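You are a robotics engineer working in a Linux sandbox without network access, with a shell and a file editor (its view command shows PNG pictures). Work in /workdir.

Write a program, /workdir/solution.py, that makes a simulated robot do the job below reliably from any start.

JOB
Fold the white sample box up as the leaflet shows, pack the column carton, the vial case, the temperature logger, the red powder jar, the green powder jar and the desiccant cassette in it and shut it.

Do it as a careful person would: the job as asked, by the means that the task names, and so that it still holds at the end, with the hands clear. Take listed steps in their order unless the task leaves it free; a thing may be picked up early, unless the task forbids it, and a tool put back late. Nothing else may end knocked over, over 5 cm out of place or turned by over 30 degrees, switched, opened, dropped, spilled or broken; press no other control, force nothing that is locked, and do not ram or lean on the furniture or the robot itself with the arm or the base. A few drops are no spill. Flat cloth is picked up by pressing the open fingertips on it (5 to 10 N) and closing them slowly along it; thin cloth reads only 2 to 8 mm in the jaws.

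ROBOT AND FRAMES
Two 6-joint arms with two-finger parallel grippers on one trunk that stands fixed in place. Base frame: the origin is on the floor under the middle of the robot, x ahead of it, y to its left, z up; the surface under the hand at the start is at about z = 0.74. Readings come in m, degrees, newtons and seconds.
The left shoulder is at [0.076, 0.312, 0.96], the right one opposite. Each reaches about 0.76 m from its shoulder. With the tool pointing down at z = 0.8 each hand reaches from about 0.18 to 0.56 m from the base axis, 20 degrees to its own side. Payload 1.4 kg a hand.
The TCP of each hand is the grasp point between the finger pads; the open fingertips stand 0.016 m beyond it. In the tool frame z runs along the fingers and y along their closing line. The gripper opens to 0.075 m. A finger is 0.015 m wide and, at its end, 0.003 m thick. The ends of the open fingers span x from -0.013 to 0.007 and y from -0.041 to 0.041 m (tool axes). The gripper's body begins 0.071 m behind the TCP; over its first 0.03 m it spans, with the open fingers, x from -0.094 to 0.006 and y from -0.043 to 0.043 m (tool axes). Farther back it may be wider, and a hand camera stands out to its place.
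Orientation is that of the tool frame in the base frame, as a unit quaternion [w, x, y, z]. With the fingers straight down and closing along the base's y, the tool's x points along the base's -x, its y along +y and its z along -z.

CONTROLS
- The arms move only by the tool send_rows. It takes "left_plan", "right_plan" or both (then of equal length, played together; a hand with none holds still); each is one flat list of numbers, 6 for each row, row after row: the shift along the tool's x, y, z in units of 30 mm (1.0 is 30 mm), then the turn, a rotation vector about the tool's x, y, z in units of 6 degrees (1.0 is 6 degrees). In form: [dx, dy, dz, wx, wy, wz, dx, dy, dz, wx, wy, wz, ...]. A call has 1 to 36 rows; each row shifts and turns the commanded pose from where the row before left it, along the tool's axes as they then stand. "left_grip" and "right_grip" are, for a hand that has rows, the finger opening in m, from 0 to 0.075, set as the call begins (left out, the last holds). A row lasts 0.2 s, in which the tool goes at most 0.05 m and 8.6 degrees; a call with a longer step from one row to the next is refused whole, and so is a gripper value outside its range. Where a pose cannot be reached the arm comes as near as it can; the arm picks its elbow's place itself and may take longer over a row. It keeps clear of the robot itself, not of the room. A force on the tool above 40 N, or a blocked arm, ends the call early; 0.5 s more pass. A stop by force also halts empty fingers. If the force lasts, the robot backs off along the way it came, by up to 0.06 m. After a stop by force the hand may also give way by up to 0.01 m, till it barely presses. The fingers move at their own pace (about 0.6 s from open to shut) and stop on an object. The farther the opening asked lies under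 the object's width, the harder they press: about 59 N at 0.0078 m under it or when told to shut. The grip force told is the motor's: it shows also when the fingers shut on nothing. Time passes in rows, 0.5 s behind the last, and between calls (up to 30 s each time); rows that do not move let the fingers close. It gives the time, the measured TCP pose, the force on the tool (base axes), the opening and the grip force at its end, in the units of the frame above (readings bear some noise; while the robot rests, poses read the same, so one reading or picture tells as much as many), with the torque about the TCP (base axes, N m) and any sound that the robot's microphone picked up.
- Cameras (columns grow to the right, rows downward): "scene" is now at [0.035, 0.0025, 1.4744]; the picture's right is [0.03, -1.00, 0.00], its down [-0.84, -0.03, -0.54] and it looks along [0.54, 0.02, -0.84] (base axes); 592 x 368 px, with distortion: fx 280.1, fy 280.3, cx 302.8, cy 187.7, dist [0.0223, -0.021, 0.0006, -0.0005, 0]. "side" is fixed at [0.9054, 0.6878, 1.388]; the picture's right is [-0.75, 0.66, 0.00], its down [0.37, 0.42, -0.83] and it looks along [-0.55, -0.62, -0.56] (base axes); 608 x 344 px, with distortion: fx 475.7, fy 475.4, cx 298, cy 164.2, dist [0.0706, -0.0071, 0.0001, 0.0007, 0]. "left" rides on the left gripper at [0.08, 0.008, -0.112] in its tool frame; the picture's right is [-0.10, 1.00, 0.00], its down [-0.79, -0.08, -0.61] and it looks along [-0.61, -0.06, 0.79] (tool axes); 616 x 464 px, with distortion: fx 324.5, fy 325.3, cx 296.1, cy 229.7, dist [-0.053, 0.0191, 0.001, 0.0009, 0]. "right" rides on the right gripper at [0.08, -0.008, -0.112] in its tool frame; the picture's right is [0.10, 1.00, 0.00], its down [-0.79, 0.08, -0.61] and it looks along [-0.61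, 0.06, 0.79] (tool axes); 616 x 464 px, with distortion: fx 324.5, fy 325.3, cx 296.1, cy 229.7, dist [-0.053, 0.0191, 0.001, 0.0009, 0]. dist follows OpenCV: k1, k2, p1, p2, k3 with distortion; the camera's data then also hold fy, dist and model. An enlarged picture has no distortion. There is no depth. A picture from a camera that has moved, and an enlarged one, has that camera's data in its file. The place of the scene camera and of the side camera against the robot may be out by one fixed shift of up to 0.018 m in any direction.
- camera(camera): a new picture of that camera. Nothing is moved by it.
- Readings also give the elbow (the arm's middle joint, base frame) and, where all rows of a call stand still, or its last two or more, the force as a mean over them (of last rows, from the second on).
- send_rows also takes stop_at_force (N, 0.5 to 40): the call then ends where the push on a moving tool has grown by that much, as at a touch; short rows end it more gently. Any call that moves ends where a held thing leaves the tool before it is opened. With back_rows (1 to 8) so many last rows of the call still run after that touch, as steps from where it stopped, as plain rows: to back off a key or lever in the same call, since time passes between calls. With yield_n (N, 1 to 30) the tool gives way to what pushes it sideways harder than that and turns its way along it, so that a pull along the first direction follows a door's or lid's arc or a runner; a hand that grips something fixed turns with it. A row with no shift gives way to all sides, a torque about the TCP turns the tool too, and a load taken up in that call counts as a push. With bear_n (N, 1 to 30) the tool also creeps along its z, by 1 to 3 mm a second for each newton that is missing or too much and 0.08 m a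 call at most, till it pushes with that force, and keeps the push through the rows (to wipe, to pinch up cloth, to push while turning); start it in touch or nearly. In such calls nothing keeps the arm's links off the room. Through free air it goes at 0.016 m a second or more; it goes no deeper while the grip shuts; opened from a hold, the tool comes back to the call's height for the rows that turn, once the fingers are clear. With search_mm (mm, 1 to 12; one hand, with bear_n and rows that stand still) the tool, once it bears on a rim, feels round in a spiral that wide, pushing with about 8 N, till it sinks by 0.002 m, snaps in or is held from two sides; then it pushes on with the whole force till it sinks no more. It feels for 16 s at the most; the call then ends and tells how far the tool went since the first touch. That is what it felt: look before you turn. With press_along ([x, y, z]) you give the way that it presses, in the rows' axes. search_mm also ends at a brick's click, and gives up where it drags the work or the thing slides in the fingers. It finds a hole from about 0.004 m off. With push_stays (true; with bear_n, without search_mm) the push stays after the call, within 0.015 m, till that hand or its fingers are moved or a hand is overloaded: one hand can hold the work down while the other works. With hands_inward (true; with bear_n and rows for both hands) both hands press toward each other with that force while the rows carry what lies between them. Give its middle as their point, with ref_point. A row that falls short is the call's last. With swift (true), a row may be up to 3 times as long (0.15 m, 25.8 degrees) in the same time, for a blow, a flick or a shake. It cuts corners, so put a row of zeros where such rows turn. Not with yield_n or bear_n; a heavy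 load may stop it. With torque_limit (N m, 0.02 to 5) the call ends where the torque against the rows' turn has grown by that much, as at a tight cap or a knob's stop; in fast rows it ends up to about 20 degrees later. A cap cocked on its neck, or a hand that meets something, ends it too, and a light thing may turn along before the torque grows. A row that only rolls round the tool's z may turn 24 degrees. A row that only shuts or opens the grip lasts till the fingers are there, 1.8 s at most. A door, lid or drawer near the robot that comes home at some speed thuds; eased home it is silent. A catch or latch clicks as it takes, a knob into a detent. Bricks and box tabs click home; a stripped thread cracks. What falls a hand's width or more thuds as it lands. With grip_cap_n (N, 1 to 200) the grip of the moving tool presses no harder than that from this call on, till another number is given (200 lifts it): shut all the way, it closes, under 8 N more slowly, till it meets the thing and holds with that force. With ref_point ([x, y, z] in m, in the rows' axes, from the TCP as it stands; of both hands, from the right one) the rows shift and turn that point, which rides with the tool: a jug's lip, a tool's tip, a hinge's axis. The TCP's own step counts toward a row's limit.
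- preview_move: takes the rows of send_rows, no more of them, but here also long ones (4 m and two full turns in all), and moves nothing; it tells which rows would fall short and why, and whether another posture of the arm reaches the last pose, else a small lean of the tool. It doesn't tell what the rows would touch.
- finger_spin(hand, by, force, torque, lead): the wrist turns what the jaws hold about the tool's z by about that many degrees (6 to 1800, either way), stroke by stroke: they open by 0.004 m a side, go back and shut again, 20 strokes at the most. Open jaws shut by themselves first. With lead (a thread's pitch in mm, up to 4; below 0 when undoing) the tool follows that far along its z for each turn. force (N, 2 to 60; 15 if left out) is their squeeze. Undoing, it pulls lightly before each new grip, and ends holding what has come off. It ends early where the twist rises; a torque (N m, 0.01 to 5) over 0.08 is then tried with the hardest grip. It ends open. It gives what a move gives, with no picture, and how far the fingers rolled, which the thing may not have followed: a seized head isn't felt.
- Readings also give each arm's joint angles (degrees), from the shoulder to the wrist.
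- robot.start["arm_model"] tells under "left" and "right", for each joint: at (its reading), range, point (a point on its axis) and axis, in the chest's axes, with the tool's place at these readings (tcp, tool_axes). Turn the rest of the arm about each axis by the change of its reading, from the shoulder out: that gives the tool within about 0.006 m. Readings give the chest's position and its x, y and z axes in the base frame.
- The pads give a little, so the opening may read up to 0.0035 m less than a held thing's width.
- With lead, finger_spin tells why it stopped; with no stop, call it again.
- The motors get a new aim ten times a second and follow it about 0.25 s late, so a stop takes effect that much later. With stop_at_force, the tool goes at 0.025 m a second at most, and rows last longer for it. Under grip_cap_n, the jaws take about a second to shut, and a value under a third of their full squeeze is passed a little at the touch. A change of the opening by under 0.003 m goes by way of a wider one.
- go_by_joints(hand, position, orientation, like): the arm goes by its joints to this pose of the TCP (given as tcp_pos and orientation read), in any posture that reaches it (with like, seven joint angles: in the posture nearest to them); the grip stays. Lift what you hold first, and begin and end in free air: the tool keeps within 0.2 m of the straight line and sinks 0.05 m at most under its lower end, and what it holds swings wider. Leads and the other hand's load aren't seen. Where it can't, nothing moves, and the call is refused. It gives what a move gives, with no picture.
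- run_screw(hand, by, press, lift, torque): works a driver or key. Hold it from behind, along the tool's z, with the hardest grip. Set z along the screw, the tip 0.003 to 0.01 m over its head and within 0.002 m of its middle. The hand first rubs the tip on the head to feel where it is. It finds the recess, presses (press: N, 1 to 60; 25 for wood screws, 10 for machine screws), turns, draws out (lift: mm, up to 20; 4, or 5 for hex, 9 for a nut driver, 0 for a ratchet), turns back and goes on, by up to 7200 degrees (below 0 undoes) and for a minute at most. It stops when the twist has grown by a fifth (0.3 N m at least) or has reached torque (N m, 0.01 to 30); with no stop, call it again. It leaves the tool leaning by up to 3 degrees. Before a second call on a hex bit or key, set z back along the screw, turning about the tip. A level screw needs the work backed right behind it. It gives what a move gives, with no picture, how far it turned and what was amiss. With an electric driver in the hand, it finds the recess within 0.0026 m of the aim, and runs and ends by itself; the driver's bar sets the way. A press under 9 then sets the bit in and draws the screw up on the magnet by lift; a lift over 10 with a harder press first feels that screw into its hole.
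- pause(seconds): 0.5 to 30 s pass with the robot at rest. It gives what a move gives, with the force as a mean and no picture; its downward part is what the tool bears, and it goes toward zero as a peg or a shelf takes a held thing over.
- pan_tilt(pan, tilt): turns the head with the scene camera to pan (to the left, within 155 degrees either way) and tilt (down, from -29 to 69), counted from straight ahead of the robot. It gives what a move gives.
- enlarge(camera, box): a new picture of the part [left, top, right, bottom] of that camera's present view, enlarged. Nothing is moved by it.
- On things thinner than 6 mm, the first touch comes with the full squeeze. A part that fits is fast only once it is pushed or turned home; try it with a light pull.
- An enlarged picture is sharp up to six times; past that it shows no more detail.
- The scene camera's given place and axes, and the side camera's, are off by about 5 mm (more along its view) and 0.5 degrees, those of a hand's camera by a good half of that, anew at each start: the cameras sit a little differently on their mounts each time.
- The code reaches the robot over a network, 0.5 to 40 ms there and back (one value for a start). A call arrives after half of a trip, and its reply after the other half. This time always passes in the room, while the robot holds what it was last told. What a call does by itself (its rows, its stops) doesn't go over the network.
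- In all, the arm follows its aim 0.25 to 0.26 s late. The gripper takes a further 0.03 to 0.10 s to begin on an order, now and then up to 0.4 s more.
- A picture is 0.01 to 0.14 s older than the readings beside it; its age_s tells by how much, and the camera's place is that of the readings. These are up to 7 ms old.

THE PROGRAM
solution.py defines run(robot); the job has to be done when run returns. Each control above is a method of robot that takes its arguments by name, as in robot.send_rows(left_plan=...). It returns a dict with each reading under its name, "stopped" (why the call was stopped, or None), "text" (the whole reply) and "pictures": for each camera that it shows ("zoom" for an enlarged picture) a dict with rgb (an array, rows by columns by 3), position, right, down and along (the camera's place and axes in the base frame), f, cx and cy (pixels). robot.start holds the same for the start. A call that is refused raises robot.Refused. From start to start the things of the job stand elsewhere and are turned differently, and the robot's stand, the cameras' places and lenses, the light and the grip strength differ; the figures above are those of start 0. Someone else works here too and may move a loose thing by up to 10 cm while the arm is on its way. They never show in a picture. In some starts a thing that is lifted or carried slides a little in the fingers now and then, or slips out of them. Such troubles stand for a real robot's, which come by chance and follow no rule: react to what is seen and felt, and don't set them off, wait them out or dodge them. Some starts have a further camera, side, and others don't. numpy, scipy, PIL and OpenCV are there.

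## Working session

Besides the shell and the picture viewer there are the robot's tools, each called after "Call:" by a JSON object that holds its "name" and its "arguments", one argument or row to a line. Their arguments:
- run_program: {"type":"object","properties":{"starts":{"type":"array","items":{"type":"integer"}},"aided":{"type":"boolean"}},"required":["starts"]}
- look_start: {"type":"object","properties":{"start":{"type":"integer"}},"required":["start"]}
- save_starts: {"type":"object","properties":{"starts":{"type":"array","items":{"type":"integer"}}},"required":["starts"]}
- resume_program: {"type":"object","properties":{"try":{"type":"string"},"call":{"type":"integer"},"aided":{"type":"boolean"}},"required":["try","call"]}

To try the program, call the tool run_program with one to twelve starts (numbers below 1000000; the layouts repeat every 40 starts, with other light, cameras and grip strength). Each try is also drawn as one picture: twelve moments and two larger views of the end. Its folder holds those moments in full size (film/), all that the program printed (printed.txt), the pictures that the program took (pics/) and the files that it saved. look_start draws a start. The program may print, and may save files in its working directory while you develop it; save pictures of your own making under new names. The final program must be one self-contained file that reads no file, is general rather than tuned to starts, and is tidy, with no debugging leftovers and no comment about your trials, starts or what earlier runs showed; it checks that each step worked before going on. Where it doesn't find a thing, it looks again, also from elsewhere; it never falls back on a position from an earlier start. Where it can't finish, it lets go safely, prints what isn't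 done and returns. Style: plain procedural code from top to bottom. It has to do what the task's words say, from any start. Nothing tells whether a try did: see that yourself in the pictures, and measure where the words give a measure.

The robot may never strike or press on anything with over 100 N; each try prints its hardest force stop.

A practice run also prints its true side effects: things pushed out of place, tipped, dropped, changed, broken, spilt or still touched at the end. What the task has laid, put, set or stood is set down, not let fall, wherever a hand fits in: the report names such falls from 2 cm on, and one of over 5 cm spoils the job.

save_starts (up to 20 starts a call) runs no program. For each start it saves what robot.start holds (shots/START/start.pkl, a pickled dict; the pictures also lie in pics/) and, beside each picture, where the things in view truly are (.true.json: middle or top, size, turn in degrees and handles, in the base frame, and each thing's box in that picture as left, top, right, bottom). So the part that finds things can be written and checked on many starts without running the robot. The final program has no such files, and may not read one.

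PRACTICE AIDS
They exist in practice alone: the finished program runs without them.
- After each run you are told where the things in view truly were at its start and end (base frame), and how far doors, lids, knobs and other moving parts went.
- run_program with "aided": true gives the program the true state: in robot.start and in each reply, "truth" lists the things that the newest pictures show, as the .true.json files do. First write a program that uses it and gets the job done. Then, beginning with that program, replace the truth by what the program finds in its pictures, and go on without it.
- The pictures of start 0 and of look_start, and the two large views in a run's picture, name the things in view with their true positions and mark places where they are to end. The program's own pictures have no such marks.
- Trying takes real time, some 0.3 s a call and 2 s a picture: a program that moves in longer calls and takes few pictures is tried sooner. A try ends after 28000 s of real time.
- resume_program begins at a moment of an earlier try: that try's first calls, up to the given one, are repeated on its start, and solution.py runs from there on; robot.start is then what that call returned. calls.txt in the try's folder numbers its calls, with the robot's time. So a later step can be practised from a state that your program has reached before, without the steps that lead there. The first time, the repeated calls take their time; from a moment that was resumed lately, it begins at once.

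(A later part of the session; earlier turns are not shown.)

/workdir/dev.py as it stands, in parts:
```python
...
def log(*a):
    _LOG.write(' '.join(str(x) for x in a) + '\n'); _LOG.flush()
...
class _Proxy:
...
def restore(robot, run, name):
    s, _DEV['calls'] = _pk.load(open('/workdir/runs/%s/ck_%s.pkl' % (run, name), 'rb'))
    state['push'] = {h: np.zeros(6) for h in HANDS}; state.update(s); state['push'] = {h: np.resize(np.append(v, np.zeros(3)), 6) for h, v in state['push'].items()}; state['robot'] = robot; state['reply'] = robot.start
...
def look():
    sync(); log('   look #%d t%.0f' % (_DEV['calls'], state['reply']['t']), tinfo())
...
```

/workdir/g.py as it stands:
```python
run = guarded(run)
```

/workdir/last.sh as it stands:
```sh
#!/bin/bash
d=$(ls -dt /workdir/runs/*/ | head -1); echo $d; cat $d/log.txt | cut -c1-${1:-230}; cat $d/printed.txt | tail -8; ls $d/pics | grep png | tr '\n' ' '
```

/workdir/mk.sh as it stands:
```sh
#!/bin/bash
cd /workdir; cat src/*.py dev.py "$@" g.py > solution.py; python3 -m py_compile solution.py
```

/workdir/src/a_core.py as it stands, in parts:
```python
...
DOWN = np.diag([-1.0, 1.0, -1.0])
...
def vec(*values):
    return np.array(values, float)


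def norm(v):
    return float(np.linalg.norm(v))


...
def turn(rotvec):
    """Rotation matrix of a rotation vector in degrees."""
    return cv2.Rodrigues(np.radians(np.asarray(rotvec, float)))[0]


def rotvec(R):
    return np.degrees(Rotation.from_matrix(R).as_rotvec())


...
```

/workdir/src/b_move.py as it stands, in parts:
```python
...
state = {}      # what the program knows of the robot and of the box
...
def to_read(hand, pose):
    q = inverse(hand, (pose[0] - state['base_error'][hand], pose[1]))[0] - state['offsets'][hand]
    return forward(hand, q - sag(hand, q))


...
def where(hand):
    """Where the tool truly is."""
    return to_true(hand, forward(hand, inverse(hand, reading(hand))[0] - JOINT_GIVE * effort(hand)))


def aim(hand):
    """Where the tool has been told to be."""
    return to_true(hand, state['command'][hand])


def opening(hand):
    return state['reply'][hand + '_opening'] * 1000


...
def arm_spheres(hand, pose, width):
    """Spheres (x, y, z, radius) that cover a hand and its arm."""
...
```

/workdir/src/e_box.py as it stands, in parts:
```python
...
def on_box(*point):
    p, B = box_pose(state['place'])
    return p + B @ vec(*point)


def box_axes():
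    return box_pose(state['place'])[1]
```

Call:
{"name": "resume_program", "arguments": {
  "try": "054_start17",
  "call": 253,
  "aided": true
}}

```text
start 17: the program ran to its end; ended at 581 s after 40 calls; force stops 0; side effects: sample box is still touched; sample box roll is still touched; sample box inner is still touched; sample box left side is still touched; picture: runs/056_start17/film.png
truly, at the start (base frame, m): white sample box middle [0.433, -0.177, 0.741], turned 175.0 degrees; column carton middle [0.537, 0.143, 0.754], turned -93.0 degrees; white sample box inside top [0.433, -0.178, 0.743], turned 175.0 degrees; vial case middle [0.471, 0.191, 0.754], turned -102.0 degrees; temperature logger middle [0.462, 0.098, 0.752], turned -16.0 degrees; red powder jar middle [0.4, 0.206, 0.754], turned -96.0 degrees; green powder jar middle [0.39, 0.107, 0.754], turned -96.0 degrees; desiccant cassette middle [0.338, 0.162, 0.753], turned -101.0 degrees; steel sample tray middle [0.437, 0.152, 0.746], turned -96.0 degrees; white sample box right front ear middle [0.317, -0.054, 0.741], turned to -0.0 degrees (shut 90.0, open 0.0); white sample box right side middle [0.307, -0.166, 0.741], turned to 0.0 degrees (shut 90.0, open 0.0); white sample box inner wall middle [0.446, -0.012, 0.741], turned to -0.0 degrees (shut 90.0, open 0.0); white sample box wall top middle [0.444, -0.039, 0.741], turned to -0.0 degrees (shut 90.0, open 0.0); white sample box front wall middle [0.442, -0.066, 0.741], turned to -0.0 degrees (shut 90.0, open 0.0); white sample box right back ear middle [0.299, -0.276, 0.741], turned to 0.0 degrees (shut 90.0, open 0.0); white sample box back wall middle [0.424, -0.287, 0.741], turned to -0.0 degrees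 (shut 90.0, open 0.0)
truly, at the end (base frame, m): white sample box middle [0.378, -0.213, 0.741], turned -178.0 degrees; column carton middle [0.537, 0.143, 0.754], turned -93.0 degrees; white sample box inside top [0.378, -0.215, 0.743], turned -178.0 degrees; vial case middle [0.471, 0.191, 0.754], turned -102.0 degrees; temperature logger middle [0.462, 0.098, 0.752], turned -16.0 degrees; red powder jar middle [0.4, 0.206, 0.754], turned -96.0 degrees; green powder jar middle [0.39, 0.107, 0.754], turned -96.0 degrees; desiccant cassette middle [0.338, 0.162, 0.753], turned -101.0 degrees; white sample box front wall middle [0.375, -0.126, 0.766], turned to 88.2 degrees (shut 90.0, open 0.0); white sample box inner wall middle [0.375, -0.149, 0.794], turned to 94.7 degrees (shut 90.0, open 0.0); white sample box wall top middle [0.375, -0.125, 0.793], turned to 3.7 degrees (shut 90.0, open 0.0); white sample box left front ear middle [0.451, -0.127, 0.77], turned to 89.2 degrees (shut 90.0, open 0.0); white sample box right side middle [0.274, -0.217, 0.766], turned to 83.9 degrees (shut 90.0, open 0.0); white sample box left side middle [0.483, -0.209, 0.765], turned to 81.2 degrees (shut 90.0, open 0.0); white sample box left back ear middle [0.459, -0.295, 0.769], turned to 85.5 degrees (shut 90.0, open 0.0); white sample box right back ear middle [0.304, -0.301, 0.768], turned to 85.4 degrees (shut 90.0, open 0.0)
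truly, parts that move: white sample box right front ear turns from 90 (shut) to 0 (open) degrees: -0 at the start, -0 to 89.4 on the way, 89.3 at the end; white sample box right side turns from 90 (shut) to 0 (open) degrees: 0 at the start, 0 to 85.7 on the way, 83.9 at the end; white sample box inner wall turns from 90 (shut) to 0 (open) degrees: -0 at the start, -0 to 94.7 on the way, 94.7 at the end; white sample box wall top turns from 90 (shut) to 0 (open) degrees: -0 at the start, -0 to 5.2 on the way, 3.7 at the end; white sample box front wall turns from 90 (shut) to 0 (open) degrees: -0 at the start, -0 to 88.4 on the way, 88.2 at the end; white sample box right back ear turns from 90 (shut) to 0 (open) degrees: 0 at the start, 0 to 85.5 on the way, 85.4 at the end; white sample box back wall turns from 90 (shut) to 0 (open) degrees: -0 at the start, -0 to -0 on the way, -0 at the end; white sample box left front ear turns from 90 (shut) to 0 (open) degrees: 84.5 at the start, 84.3 to 89.3 on the way, 89.2 at the end
```

```bash
cd /workdir && ./last.sh | grep -v "^#.* -- "
```

```text
/workdir/runs/056_start17/
   look #253 t508 nS=86 fS=84 nFE=84 fFE=84 nBE=86 fBE~86 T=2 I=72 box [ 377. -211.    2.]
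   look #262 t524 nS=86 fS=84 nFE=84 fFE=84 nBE=86 fBE~86 F=14 T=2 I=73 box [ 377. -214.    2.]
   look #271 t539 nS=86 fS=84 nFE=84 fFE=84 nBE=85 fBE~86 F=26 T=2 I=73 box [ 378. -214.    2.]
#276 rolled d19.8 o51.2 r19.1 g0 F=67 T=2 I=65 nS=85 fS=84 nFE=86 fFE=86 [-1.  0. -0.]
#277 F80 d19.2 o47.3 r30.5 g0 F=82 T=2 I=65 nS=85 fS=83 nFE=88 fFE=88 [-1.  0. -0.]
   look #280 t558 nS=85 fS=82 nFE=85 fFE=85 nBE~85 fBE=86 F=45 T=2 I=65 box [ 377. -214.    2.]
CHECKPOINT front call 280 t 558.4 nS=85 fS=82 nFE=85 fFE=85 nBE~85 fBE=86 F=45 T=2 I=65 box [ 377. -214.    2.]
#285 F58 d27.3 o61.1 r12.0 g0 F=59 T=1 I=73 nS=85 fS=82 nFE=85 fFE=85 [ 1.  0. -0.]
#286 F73 d27.5 o55.4 r24.0 g0 F=76 T=1 I=73 nS=84 fS=82 nFE=87 fFE=87 [ 1.  0. -0.]
#287 F86 d27.2 o51.3 r34.2 g0 F=88 T=1 I=73 nS=84 fS=81 nFE=89 fFE=89 [ 1.  0. -0.]
CHECKPOINT die call 287 t 573.6 nS=84 fS=81 nFE=89 fFE=89 nBE~85 fBE=86 F=88 T=1 I=73 box [ 378. -213.    2.]
#290 goal 63,80 at 64,79 roll28 F [-1. -2. -3.] o46 g0 F=88 T=1 I=73 nS=84 fS=81 nFE=89 fFE=89 [ 0. -1. -0.]
#291 goal 57,61 at 64,59 roll27 F [ 0. -3. -6.] o46 g0 F=88 T=3 I=90 nS=84 fS=81 nFE=89 fFE=89 [ 0. -1. -0.]
   gap -7
  #292 TEXT ["left hand out of reach, approached as far as the arm can: row 2 (row 2: the arm would meet the robot's body; short by 0.012 m and 2.0 degrees)"]
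#292 goal 57,53 at 65,55 roll27 F [0. 0. 0.] o46 g1 F=88 T=4 I=95 nS=84 fS=81 nFE=89 fFE=89 [ 0. -1. -0.]
   gap -1
CHECKPOINT plunged call 292 t 580.8 nS=84 fS=81 nFE=89 fFE=89 nBE~85 fBE=86 F=88 T=4 I=95 box [ 378. -213.    2.]
349_zoom.png 
```

```bash
cd /workdir && cat > e28.py <<'EOF'
import re
def hp(y,z,roll,width,lean=20,x=-76):
    R = box_axes() @ turn(-X * roll) @ turn(-Y * lean) @ DOWN
    return on_box(x, y, z) - R @ vec(6, -width / 2, 16), R
def preview(hand, poses):
    rows, last = [], state['command'][hand]
    for pose in poses:
        p1, R1 = to_read(hand, pose); p0, R0 = last
        rows += list(R0.T @ (p1 - p0) / 30) + list(rotvec(R0.T @ R1) / 6); last = p1, R1
    return state['robot'].preview_move(**{hand + '_plan': [float(v) for v in rows]})['text']
def run(robot):
    robot = _Proxy(robot); restore(robot, '056_start17', 'die'); look()
    out = []
    for roll in (0, 15, 28, 42):
        for lean in (0, 20, 35):
            for y, z in ((60, 45), (45, 25)):
                xs = np.arange(-150, 21, 5)
                poses = [hp(150, 110, 28, 44, 20, -120)] + [hp(y, z, roll, 44, lean, x) for x in xs]
                t = preview('left', poses[:36])
                m = re.search(r'row (\d+)[^\n]{0,60}', t)
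                if m:
                    k = int(m.group(1)) - 2
                    a = arm_spheres('left', poses[k + 1], 44); res = []
                    for other in (where('right'), aim('right')):
                        b = arm_spheres('right', other, opening('right'))
                        D = np.linalg.norm(a[:, None, :3] - b[:, :3], axis=2) - a[:, None, 3] - b[:, 3]; D[9] = 999; D[:, 9] = 999
                        i, j = np.unravel_index(D.argmin(), D.shape); res.append((int(D.min()), int(i), int(j)))
                    log(roll, lean, y, z, 'x', xs[k], res, m.group(0)[-30:]); out.append((poses[k + 1], where('right'), aim('right')))
                else: log(roll, lean, y, z, 'ok', t[:60])
    _pk.dump(out, open('probe.pkl', 'wb'))
    log(t)
EOF
./mk.sh e28.py
```

```text
(no output)
```

Call:
{"name": "resume_program", "arguments": {
  "try": "056_start17",
  "call": 287,
  "aided": true
}}

```text
start 17: the program ran to its end; ended at 574 s after 24 calls; force stops 0; side effects: sample box is still touched; sample box roll is still touched; sample box left side is still touched; picture: runs/057_start17/film.png
truly, at the start (base frame, m): white sample box middle [0.433, -0.177, 0.741], turned 175.0 degrees; column carton middle [0.537, 0.143, 0.754], turned -93.0 degrees; white sample box inside top [0.433, -0.178, 0.743], turned 175.0 degrees; vial case middle [0.471, 0.191, 0.754], turned -102.0 degrees; temperature logger middle [0.462, 0.098, 0.752], turned -16.0 degrees; red powder jar middle [0.4, 0.206, 0.754], turned -96.0 degrees; green powder jar middle [0.39, 0.107, 0.754], turned -96.0 degrees; desiccant cassette middle [0.338, 0.162, 0.753], turned -101.0 degrees; steel sample tray middle [0.437, 0.152, 0.746],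 turned -96.0 degrees; white sample box right front ear middle [0.317, -0.054, 0.741], turned to -0.0 degrees (shut 90.0, open 0.0); white sample box right side middle [0.307, -0.166, 0.741], turned to 0.0 degrees (shut 90.0, open 0.0); white sample box inner wall middle [0.446, -0.012, 0.741], turned to -0.0 degrees (shut 90.0, open 0.0); white sample box wall top middle [0.444, -0.039, 0.741], turned to -0.0 degrees (shut 90.0, open 0.0); white sample box front wall middle [0.442, -0.066, 0.741], turned to -0.0 degrees (shut 90.0, open 0.0); white sample box right back ear middle [0.299, -0.276, 0.741], turned to 0.0 degrees (shut 90.0, open 0.0); white sample box back wall middle [0.424, -0.287, 0.741], turned to -0.0 degrees (shut 90.0, open 0.0)
truly, at the end (base frame, m): white sample box middle [0.378, -0.213, 0.741], turned -178.0 degrees; column carton middle [0.537, 0.143, 0.754], turned -93.0 degrees; white sample box inside top [0.378, -0.215, 0.743], turned -178.0 degrees; vial case middle [0.471, 0.191, 0.754], turned -102.0 degrees; temperature logger middle [0.462, 0.098, 0.752], turned -16.0 degrees; red powder jar middle [0.4, 0.206, 0.754], turned -96.0 degrees; green powder jar middle [0.39, 0.107, 0.754], turned -96.0 degrees; desiccant cassette middle [0.338, 0.162, 0.753], turned -101.0 degrees; white sample box front wall middle [0.375, -0.126, 0.766], turned to 88.4 degrees (shut 90.0, open 0.0); white sample box wall top middle [0.375, -0.125, 0.793], turned to 1.3 degrees (shut 90.0, open 0.0); white sample box inner wall middle [0.375, -0.148, 0.803], turned to 73.0 degrees (shut 90.0, open 0.0); white sample box left front ear middle [0.451, -0.127, 0.77], turned to 89.3 degrees (shut 90.0, open 0.0); white sample box right front ear middle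 [0.3, -0.132, 0.768], turned to 89.4 degrees (shut 90.0, open 0.0); white sample box left side middle [0.483, -0.209, 0.765], turned to 81.2 degrees (shut 90.0, open 0.0); white sample box right side middle [0.274, -0.217, 0.766], turned to 83.9 degrees (shut 90.0, open 0.0); white sample box left back ear middle [0.459, -0.295, 0.769], turned to 85.5 degrees (shut 90.0, open 0.0)
truly, parts that move: white sample box right front ear turns from 90 (shut) to 0 (open) degrees: -0 at the start, -0 to 89.4 on the way, 89.4 at the end; white sample box right side turns from 90 (shut) to 0 (open) degrees: 0 at the start, 0 to 85.7 on the way, 83.9 at the end; white sample box inner wall turns from 90 (shut) to 0 (open) degrees: -0 at the start, -0 to 89 on the way, 73 at the end; white sample box wall top turns from 90 (shut) to 0 (open) degrees: -0 at the start, -0 to 5.2 on the way, 1.3 at the end; white sample box front wall turns from 90 (shut) to 0 (open) degrees: -0 at the start, -0 to 88.4 on the way, 88.4 at the end; white sample box right back ear turns from 90 (shut) to 0 (open) degrees: 0 at the start, 0 to 85.5 on the way, 85.4 at the end; white sample box back wall turns from 90 (shut) to 0 (open) degrees: -0 at the start, -0 to -0 on the way, -0 at the end; white sample box left front ear turns from 90 (shut) to 0 (open) degrees: 84.5 at the start, 84.3 to 89.3 on the way, 89.3 at the end
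```

```bash
cd /workdir && ./last.sh 400
```

```text
/workdir/runs/057_start17/
   look #287 t574 nS=84 fS=81 nFE=89 fFE=89 nBE~85 fBE=86 F=88 T=1 I=73 box [ 378. -213.    2.]
0 0 60 45 x -85 [(-2, 23, 19), (-9, 23, 19)] 23, 24, 25, 26, 27, 28, 29, 30
0 0 45 25 x -115 [(15, 23, 19), (0, 23, 19)] 17, 18, 19, 20, 21, 22, 23, 24
0 20 60 45 x -25 [(-7, 23, 19), (-7, 23, 18)] 35, 36 (row 27: the arm would 
0 20 45 25 x -150 [(54, 23, 11), (45, 23, 11)]  12, 13, 14, 15, 16, 17, 18, 1
0 35 60 45 x -150 [(33, 23, 11), (28, 23, 11)]  12, 13, 14, 15, 16, 17, 18, 1
0 35 45 25 x -150 [(29, 23, 10), (26, 23, 10)]  12, 13, 14, 15, 16, 17, 18, 1
15 0 60 45 ok every row is in reach
15 0 45 25 ok every row is in reach
15 20 60 45 ok every row is in reach
15 20 45 25 x -150 [(88, 23, 11), (81, 23, 11)]  12, 13, 14, 15, 16, 17, 18, 1
15 35 60 45 x -150 [(74, 23, 11), (70, 23, 11)]  12, 13, 14, 15, 16, 17, 18, 1
15 35 45 25 x -150 [(68, 23, 10), (66, 23, 10)]  12, 13, 14, 15, 16, 17, 18, 1
28 0 60 45 ok every row is in reach
28 0 45 25 ok every row is in reach
28 20 60 45 x -150 [(110, 2, 7), (119, 1, 7)]  12, 13, 14, 15, 16, 17, 18, 1
28 20 45 25 x -150 [(101, 2, 7), (110, 2, 7)]  12, 13, 14, 15, 16, 17, 18, 1
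28 35 60 45 x -150 [(115, 23, 11), (112, 23, 11)]  12, 13, 14, 15, 16, 17, 18, 1
28 35 45 25 x -150 [(107, 23, 10), (105, 23, 10)]  12, 13, 14, 15, 16, 17, 18, 1
42 0 60 45 ok every row is in reach
42 0 45 25 x -150 [(64, 2, 5), (76, 2, 7)]  12, 13, 14, 15, 16, 17, 18, 1
42 20 60 45 x -150 [(117, 2, 5), (122, 1, 7)]  12, 13, 14, 15, 16, 17, 18, 1
42 20 45 25 x -150 [(106, 2, 5), (114, 1, 7)]  12, 13, 14, 15, 16, 17, 18, 1
42 35 60 45 x -150 [(141, 5, 4), (129, 0, 7)]  12, 13, 14, 15, 16, 17, 18, 1
42 35 45 25 x -150 [(138, 2, 5), (124, 4, 4)]  12, 13, 14, 15, 16, 17, 18, 1
left hand would fall short: row 2, 3, 4, 5, 6, 7, 8, 9, 10, 11, 12, 13, 14, 15, 16, 17, 18, 19, 20, 21, 22, 23, 24, 25, 26, 27, 28, 29, 30, 31, 32, 33, 34, 35, 36 (row 2: the arm would meet the robot's body; short by 0.078 m and 11.0 degrees; another posture of the arm reaches the last pose)
ls: cannot access '/workdir/runs/057_start17//pics': No such file or directory
```

```bash
cd /workdir && wc -l src/*.py dev.py e2*.py && cat mk.sh last.sh
```

```text
  112 src/a_core.py
  270 src/b_move.py
   87 src/c_cam.py
  194 src/d_blank.py
   51 src/e_box.py
  195 src/g_crease.py
   63 src/h_ears.py
   52 src/i_front.py
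  107 dev.py
   25 e2.py
   29 e20.py
   16 e21.py
   29 e22.py
   29 e23.py
   23 e24.py
   16 e25.py
    8 e26.py
   38 e27.py
   31 e28.py
 1375 total
#!/bin/bash
cd /workdir; cat src/*.py dev.py "$@" g.py > solution.py; python3 -m py_compile solution.py
#!/bin/bash
d=$(ls -dt /workdir/runs/*/ | head -1); echo $d; cat $d/log.txt | cut -c1-${1:-230}; cat $d/printed.txt | tail -8; ls $d/pics | grep png | tr '\n' ' '
```

```bash
cd /workdir && cat src/a_core.py src/b_move.py
```

```text
import cv2
import numpy as np
from scipy.ndimage import map_coordinates
from scipy.optimize import least_squares
from scipy.spatial.transform import Rotation

# ---------------------------------------------------------------- geometry
# Lengths are in mm and angles in degrees. A pose is a pair (position, rotation matrix).

X, Y, Z = np.eye(3)
DOWN = np.diag([-1.0, 1.0, -1.0])
TABLE = 740.0


def vec(*values):
    return np.array(values, float)


def norm(v):
    return float(np.linalg.norm(v))


def unit(v):
    return np.asarray(v, float) / np.linalg.norm(v)


def sin(deg):
    return np.sin(np.radians(deg))


def cos(deg):
    return np.cos(np.radians(deg))


def atan2(y, x):
    return np.degrees(np.arctan2(y, x))


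def turn(rotvec):
    """Rotation matrix of a rotation vector in degrees."""
    return cv2.Rodrigues(np.radians(np.asarray(rotvec, float)))[0]


def rotvec(R):
    return np.degrees(Rotation.from_matrix(R).as_rotvec())


def blend(a, b, t):
    return a[0] + (b[0] - a[0]) * t, a[1] @ turn(rotvec(a[1].T @ b[1]) * t)


# ---------------------------------------------------------------- arm model

HANDS = ('left', 'right')
MIRROR = {'left': -1, 'right': 1}
ARM_BASE = {'left': vec(60, 300, 960.1), 'right': vec(60, -300, 960.1)}
UPPER_ARM, FOREARM, FOREARM_BEND, WRIST = 264.0, 252.7, 13.75, 74.0
WRIST_TO_TCP = vec(44.5, 0, 166.4)
JOINT_RANGE = np.array([[-148, 173], [-88, 118], [2, 175], [-88, 88], [2, 178], [-118, 118]], float)
JOINT_GIVE = vec(0, 0.04, -0.04, 0.65, 0.35, 0)       # degrees per N m, not seen by the encoders
JOINT_STIFFNESS = vec(75, 75, 75, 11, 11, 11)          # N m per radian
JOINT_LAG = vec(0.15, 0.6, 0.45, 0.2, 0.35, 0.28)     # degrees that friction keeps a joint short of its aim


def chain(hand, q):
    """The tool's pose, and a point and the axis of each joint."""
    s = MIRROR[hand]
    R1 = turn(Z * s * q[0])
    shoulder = ARM_BASE[hand] + R1 @ X * 20
    elbow = shoulder + R1 @ vec(sin(q[1]), 0, cos(q[1])) * UPPER_ARM
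    slope = q[1] + q[2] - FOREARM_BEND
    knuckle = elbow + R1 @ vec(sin(slope), 0, cos(slope)) * FOREARM
    R4 = R1 @ turn(Y * (q[1] + q[2] + q[3]))
    wrist = knuckle + R4 @ Z * WRIST
    R5 = R4 @ turn(X * s * (q[4] - 90))
    R = R5 @ turn(Z * s * q[5])
    points = np.array([ARM_BASE[hand], shoulder, elbow, knuckle, wrist, wrist])
    axes = np.array([s * Z, R1 @ Y, R1 @ Y, R1 @ Y, s * R4 @ X, s * R5 @ Z])
    return (wrist + R @ WRIST_TO_TCP, R), points, axes


def forward(hand, q):
    return chain(hand, q)[0]


def inverse(hand, pose):
    """Joint angles for a pose, and the margin left to the joints' ends and to the full stretch."""
    p, R = pose
    s = MIRROR[hand]
    w = p - R @ WRIST_TO_TCP - ARM_BASE[hand]
    swing = atan2(w[1], w[0])
    M = turn(-Z * swing) @ R
    pitch = atan2(M[0, 2], M[2, 2]) % 360
    side = -np.degrees(np.arcsin(np.clip(M[1, 2], -1, 1)))
    N = (turn(Y * pitch) @ turn(X * side)).T @ M
    out = np.hypot(w[0], w[1]) - 20 - WRIST * sin(pitch)
    up = w[2] - WRIST * cos(pitch)
    span = np.hypot(out, up)
    bend = np.degrees(np.arccos(np.clip((span ** 2 - UPPER_ARM ** 2 - FOREARM ** 2) / (2 * UPPER_ARM * FOREARM), -1, 1)))
    q2 = atan2(out, up) - atan2(FOREARM * sin(bend), UPPER_ARM + FOREARM * cos(bend))
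    q3 = bend + FOREARM_BEND
    q = vec(s * swing, q2, q3, pitch - q2 - q3, 90 + s * side, s * atan2(N[1, 0], N[0, 0]))
    return q, min(np.min(q - JOINT_RANGE[:, 0]), np.min(JOINT_RANGE[:, 1] - q), UPPER_ARM + FOREARM - span)


def sag(hand, q):
    """How far the arm's own weight bends each joint beyond its reading."""
    (p, R), points, axes = chain(hand, q)
    masses = vec(0, 1.25, 0.85, 0.46, 0.35, 0.75)
    middles = np.vstack([(points[:4] + points[1:5]) / 2, points[4], points[4] + R @ vec(5, 0, 80)])
    torque = [np.cross(masses[j:] @ (middles[j:] - points[j]), -0.00981 * Z) @ axes[j] for j in range(6)]
    return JOINT_GIVE * torque


# ---------------------------------------------------------------- moving

class Trouble(Exception):
    """A step can't be done."""


TIP = vec(0, 0, 16)
PLATE = vec(-200, -450, 835), vec(164, 450, 880)      # the robot's base plate
state = {}      # what the program knows of the robot and of the box


def reading(hand):
    reply = state['reply']
    w, x, y, z = reply[hand + '_orientation']
    return np.array(reply[hand + '_tcp_pos']) * 1000, Rotation.from_quat([x, y, z, w]).as_matrix()


def to_true(hand, pose):
    q = inverse(hand, pose)[0]
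    p, R = forward(hand, q + state['offsets'][hand] + sag(hand, q))
    return p + state['base_error'][hand], R


def to_read(hand, pose):
    q = inverse(hand, (pose[0] - state['base_error'][hand], pose[1]))[0] - state['offsets'][hand]
    return forward(hand, q - sag(hand, q))


def effort(hand):
    """The torque that each joint exerts beyond its friction."""
    lag = inverse(hand, state['command'][hand])[0] - inverse(hand, reading(hand))[0]
    return np.radians(lag - np.clip(lag, -JOINT_LAG, JOINT_LAG)) * JOINT_STIFFNESS


def where(hand):
    """Where the tool truly is."""
    return to_true(hand, forward(hand, inverse(hand, reading(hand))[0] - JOINT_GIVE * effort(hand)))


def aim(hand):
    """Where the tool has been told to be."""
    return to_true(hand, state['command'][hand])


def opening(hand):
    return state['reply'][hand + '_opening'] * 1000


def force(hand):
    return np.array(state['reply'][hand + '_ft_force'])


def reachable(hand, poses, margin=3):
    return all(min(inverse(hand, pose)[1], inverse(hand, to_read(hand, pose))[1]) > margin for pose in poses)


def arm_spheres(hand, pose, width):
    """Spheres (x, y, z, radius) that cover a hand and its arm."""
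    (p, R), joints, axes = chain(hand, inverse(hand, pose)[0])
    wide = max(width / 2 + 26, 46) - 25
    own = [(x, s * y, z, r) for s in (-1, 1) for x, y, z, r in ((-3, width / 2 + 2, 6, 12), (-20, width / 2 + 3, -35, 26), (-69, wide, -82, 27), (-18, wide, -82, 27))]
    own = np.array(own + [(-44.5, 0, -130, 45), (78, 0, -115, 24)])
    links = [a + (b - a) * t for a, b, count in zip(joints[1:4], joints[2:5], (5, 6, 2)) for t in np.arange(1, count + 1) / count]
    links.append(joints[4] - axes[4] * MIRROR[hand] * 55)
    return np.vstack([np.column_stack([p + own[:, :3] @ R.T, own[:, 3]]), np.column_stack([links, np.full(len(links), 42)])])


def clearance(hand, pose, width, other=None):
    """The gap between an arm and the rest of the robot. `other` is the other hand's pose, if it is to be elsewhere."""
    own = arm_spheres(hand, pose, width)
    name = HANDS[1 - HANDS.index(hand)]
    theirs = arm_spheres(name, where(name) if other is None else other, opening(name))
    arms = np.linalg.norm(own[:, None, :3] - theirs[:, :3], axis=2) - own[:, None, 3] - theirs[:, 3]
    plate = np.linalg.norm(own[:, :3] - np.clip(own[:, :3], *PLATE), axis=1) - own[:, 3]
    return min(arms.min(), plate.min())


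def room(hand, poses, width=75, other=None):
    """The least margin along some poses: to the joints' ends, to the full stretch and to the robot itself."""
    return min(min(inverse(hand, pose)[1], inverse(hand, to_read(hand, pose))[1], clearance(hand, pose, width, other)) for pose in poses)


def first_fit(options, margin, enough=15):
    """The first option whose margin is enough, or else the one with the most."""
    best = None
    for option in options:
        value = margin(option)
        if best is None or value > best[0]:
            best = value, option
        if value >= enough:
            break
    return best[1]


def send(plans, grips=None, batch=36, **options):
    """Play lists of poses (as the motors read them), one list for each hand. False if the move was cut short."""
    count = max(len(plan) for plan in plans.values())
    for first in range(0, count, batch):
        args = {hand + '_grip': float(np.clip(width, 0, 75)) / 1000 for hand, width in (grips or {}).items() if width is not None}
        for hand, plan in plans.items():
            rows = []
            for i in range(first, min(first + batch, count)):
                (p0, R0), (p1, R1) = state['command'][hand], plan[min(i, len(plan) - 1)]
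                rows += list(R0.T @ (p1 - p0) / 30) + list(rotvec(R0.T @ R1) / 6)
                state['command'][hand] = p1, R1
            args[hand + '_plan'] = [float(value) for value in rows]
        reply = state['reply'] = state['robot'].send_rows(**args, **options)
        if reply['stopped'] or 'out of reach' in reply['text']:
            for hand in plans:
                state['command'][hand] = reading(hand)
                state['push'][hand] = np.zeros(6)
                state['lost'][hand] = True
            return False
    return True


def plan(hand, poses, step=40, swivel=7.5, start=None):
    """Cut a way through true poses into rows of at most `step` mm and `swivel` degrees."""
    rows, last = [], start or aim(hand)
    for pose in poses:
        count = max(1, int(np.ceil(max(norm(pose[0] - last[0]) / step, norm(rotvec(last[1].T @ pose[1])) / swivel) - 1e-6)))
        rows += [to_read(hand, blend(last, pose, (i + 1) / count)) for i in range(count)]
        last = pose
    return rows


def move(hand, *poses, step=40, swivel=7.5, grip=None, rest=0, **options):
    rows = plan(hand, poses, step, swivel)
    return send({hand: rows + rows[-1:] * rest}, {hand: grip}, **options)


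def shift(hand, by, **options):
    p, R = aim(hand)
    return move(hand, (p + by, R), **options)


def set_grip(hand, width, rows=3, **options):
    return send({hand: [state['command'][hand]] * rows}, {hand: width}, **options)


def regain(hand):
    """After a move that was cut short, give the arm an absolute aim again."""
    if state['lost'][hand]:
        reply = state['reply']
        state['command'][hand] = reading(hand)
        try:
            state['reply'] = state['robot'].go_by_joints(hand=hand, position=reply[hand + '_tcp_pos'],
                                                         orientation=reply[hand + '_orientation'], like=reply[hand + '_joint angles'])
            state['lost'][hand] = False
        except state['robot'].Refused:
            pass


def by_joints(hand, pose):
    """Poses on the way to a pose, evenly spaced in the joints."""
    q0, q1 = inverse(hand, aim(hand))[0], inverse(hand, pose)[0]
    return [forward(hand, q0 + (q1 - q0) * t) for t in (0.25, 0.5, 0.75)] + [pose]


def swing(hand, pose, **options):
    regain(hand)
    return move(hand, *by_joints(hand, pose), **options)


def arrive(hand, *poses, step=40, swivel=7.5, grip=None, within=1.2, tries=3):
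    """Move through free air and end exactly at the last pose, leading each joint by its friction."""
    rows = plan(hand, poses, step, swivel)
    goal = inverse(hand, rows[-1])[0]
    now = inverse(hand, reading(hand))[0]
    lead = np.zeros(6)
    for row in rows:
        q = inverse(hand, row)[0]
        lead = np.where(np.abs(q - now) > 0.15, np.sign(q - now) * JOINT_LAG, lead)
        now = np.where(np.abs(q - now) > 0.15, q, now)
    if not send({hand: rows + [forward(hand, goal + lead)] * 2}, {hand: grip}):
        return False
    for _ in range(tries):
        p, R = where(hand)
        if norm(p - poses[-1][0]) < within and norm(rotvec(R.T @ poses[-1][1])) < within / 2:
            break
        miss = goal - inverse(hand, reading(hand))[0]
        lead = np.where(np.abs(miss) < 0.1, lead, np.where(miss * lead > 0, lead + miss * 0.8, np.sign(miss) * JOINT_LAG * 0.7))
        if not send({hand: [forward(hand, goal + lead)] * 2}):
            return False
    return True


def wrench(R, push, point=TIP, torque=(0, 0, 0)):
    """A push (N) at a point of the tool, as a force and a torque (N m) about the TCP."""
    return np.concatenate([push, np.cross(R @ point / 1000, push) + torque])


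def loaded(hand, pose, load):
    """The aim that makes the soft arm, held up at this pose, exert a wrench."""
    q = inverse(hand, pose)[0]
    (p, R), points, axes = chain(hand, q)
    torque = np.sum(axes * (np.cross((p - points) / 1000, load[:3]) + load[3:]), 1)
    return forward(hand, q + np.degrees(torque / JOINT_STIFFNESS) + JOINT_GIVE * torque)


def glide_rows(hand, poses, pushes=None, step=4, swivel=4):
    """Rows that follow poses closely and push on the way as given; each joint is led by its friction."""
    pushes = np.atleast_2d(np.zeros(3) if pushes is None else np.asarray(pushes, float))
    pushes = [push if len(push) == 6 else wrench(pose[1], push) for pose, push in zip(poses, np.broadcast_to(pushes, (len(poses), pushes.shape[1])))]
    last, before, rows = where(hand), state['push'][hand], []
    lead = np.clip(inverse(hand, state['command'][hand])[0] - inverse(hand, reading(hand))[0], -JOINT_LAG, JOINT_LAG) * (norm(before) == 0)
    q = inverse(hand, last)[0]
    for pose, push in zip(poses, pushes):
        need = max(norm(pose[0] - last[0]) / step, norm(rotvec(last[1].T @ pose[1])) / swivel, norm(push - before) / 4)
        count = max(1, int(np.ceil(need - 1e-6)))
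        for i in range(1, count + 1):
            here = blend(last, pose, i / count)
            change = inverse(hand, here)[0] - q
            q = q + change
            lead = np.clip(lead + 4 * change, -JOINT_LAG, JOINT_LAG)
            bearing = loaded(hand, here, before + (push - before) * i / count)
            rows.append(forward(hand, inverse(hand, bearing)[0] + lead))
        last, before = pose, push
    state['push'][hand] = np.array(before)
    return plan(hand, rows, step=max(step, 20) + 10)


def glide(hand, poses, pushes=None, step=4, swivel=4, grip=None, rest=1, **options):
    rows = glide_rows(hand, poses, pushes, step, swivel)
    return send({hand: rows + rows[-1:] * rest}, {hand: grip}, **options)


def steer(hand, pose, load, extra, within=5, tries=3, most=70, **options):
    """Go to a pose against a load that is only roughly known. `extra` gathers what the joints' aims must be led by besides."""
    goal = inverse(hand, pose)[0]
    for _ in range(tries):
        rows = plan(hand, [forward(hand, inverse(hand, loaded(hand, pose, load))[0] + extra)], step=8, swivel=3)
        state['push'][hand] = np.array(load)
        if not send({hand: rows + rows[-1:]}, {hand: options.pop('grip', None)}, **options):
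            return False
        now = where(hand)
        extra += 0.6 * (goal - inverse(hand, now)[0])
        extra *= min(1, most / max(norm(forward(hand, goal + extra)[0] - pose[0]), 1))
        if norm(now[0] - pose[0]) < within:
            break
    return True


def park_pose(hand):
    return vec(130, -540 * MIRROR[hand], 1000), turn(-Z * 60 * MIRROR[hand]) @ DOWN


def park(*hands):
    """Swing hands out of the scene camera's view."""
    for hand in hands:
        regain(hand)
    send({hand: plan(hand, by_joints(hand, park_pose(hand))) for hand in hands})


def begin(robot):
    start = robot.start
    state.update(robot=robot, reply=start, offsets={}, base_error={}, mount={}, mount_error={}, command={}, push={}, lost={})
    for hand in HANDS:
        state['command'][hand] = p, _ = reading(hand)
        state['lost'][hand] = False
        state['push'][hand] = np.zeros(6)
        state['offsets'][hand] = np.zeros(6)
        state['base_error'][hand] = np.zeros(3)
        state['mount_error'][hand] = np.zeros(6)
        R = Rotation.from_matrix(np.array(start['arm_model'][hand]['tool_axes']).T).as_matrix()
        at, axes = given_pose(start['pictures'][hand])
        state['mount'][hand] = R.T @ (at - p), R.T @ axes
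    state['scene_error'] = np.zeros(6)
```

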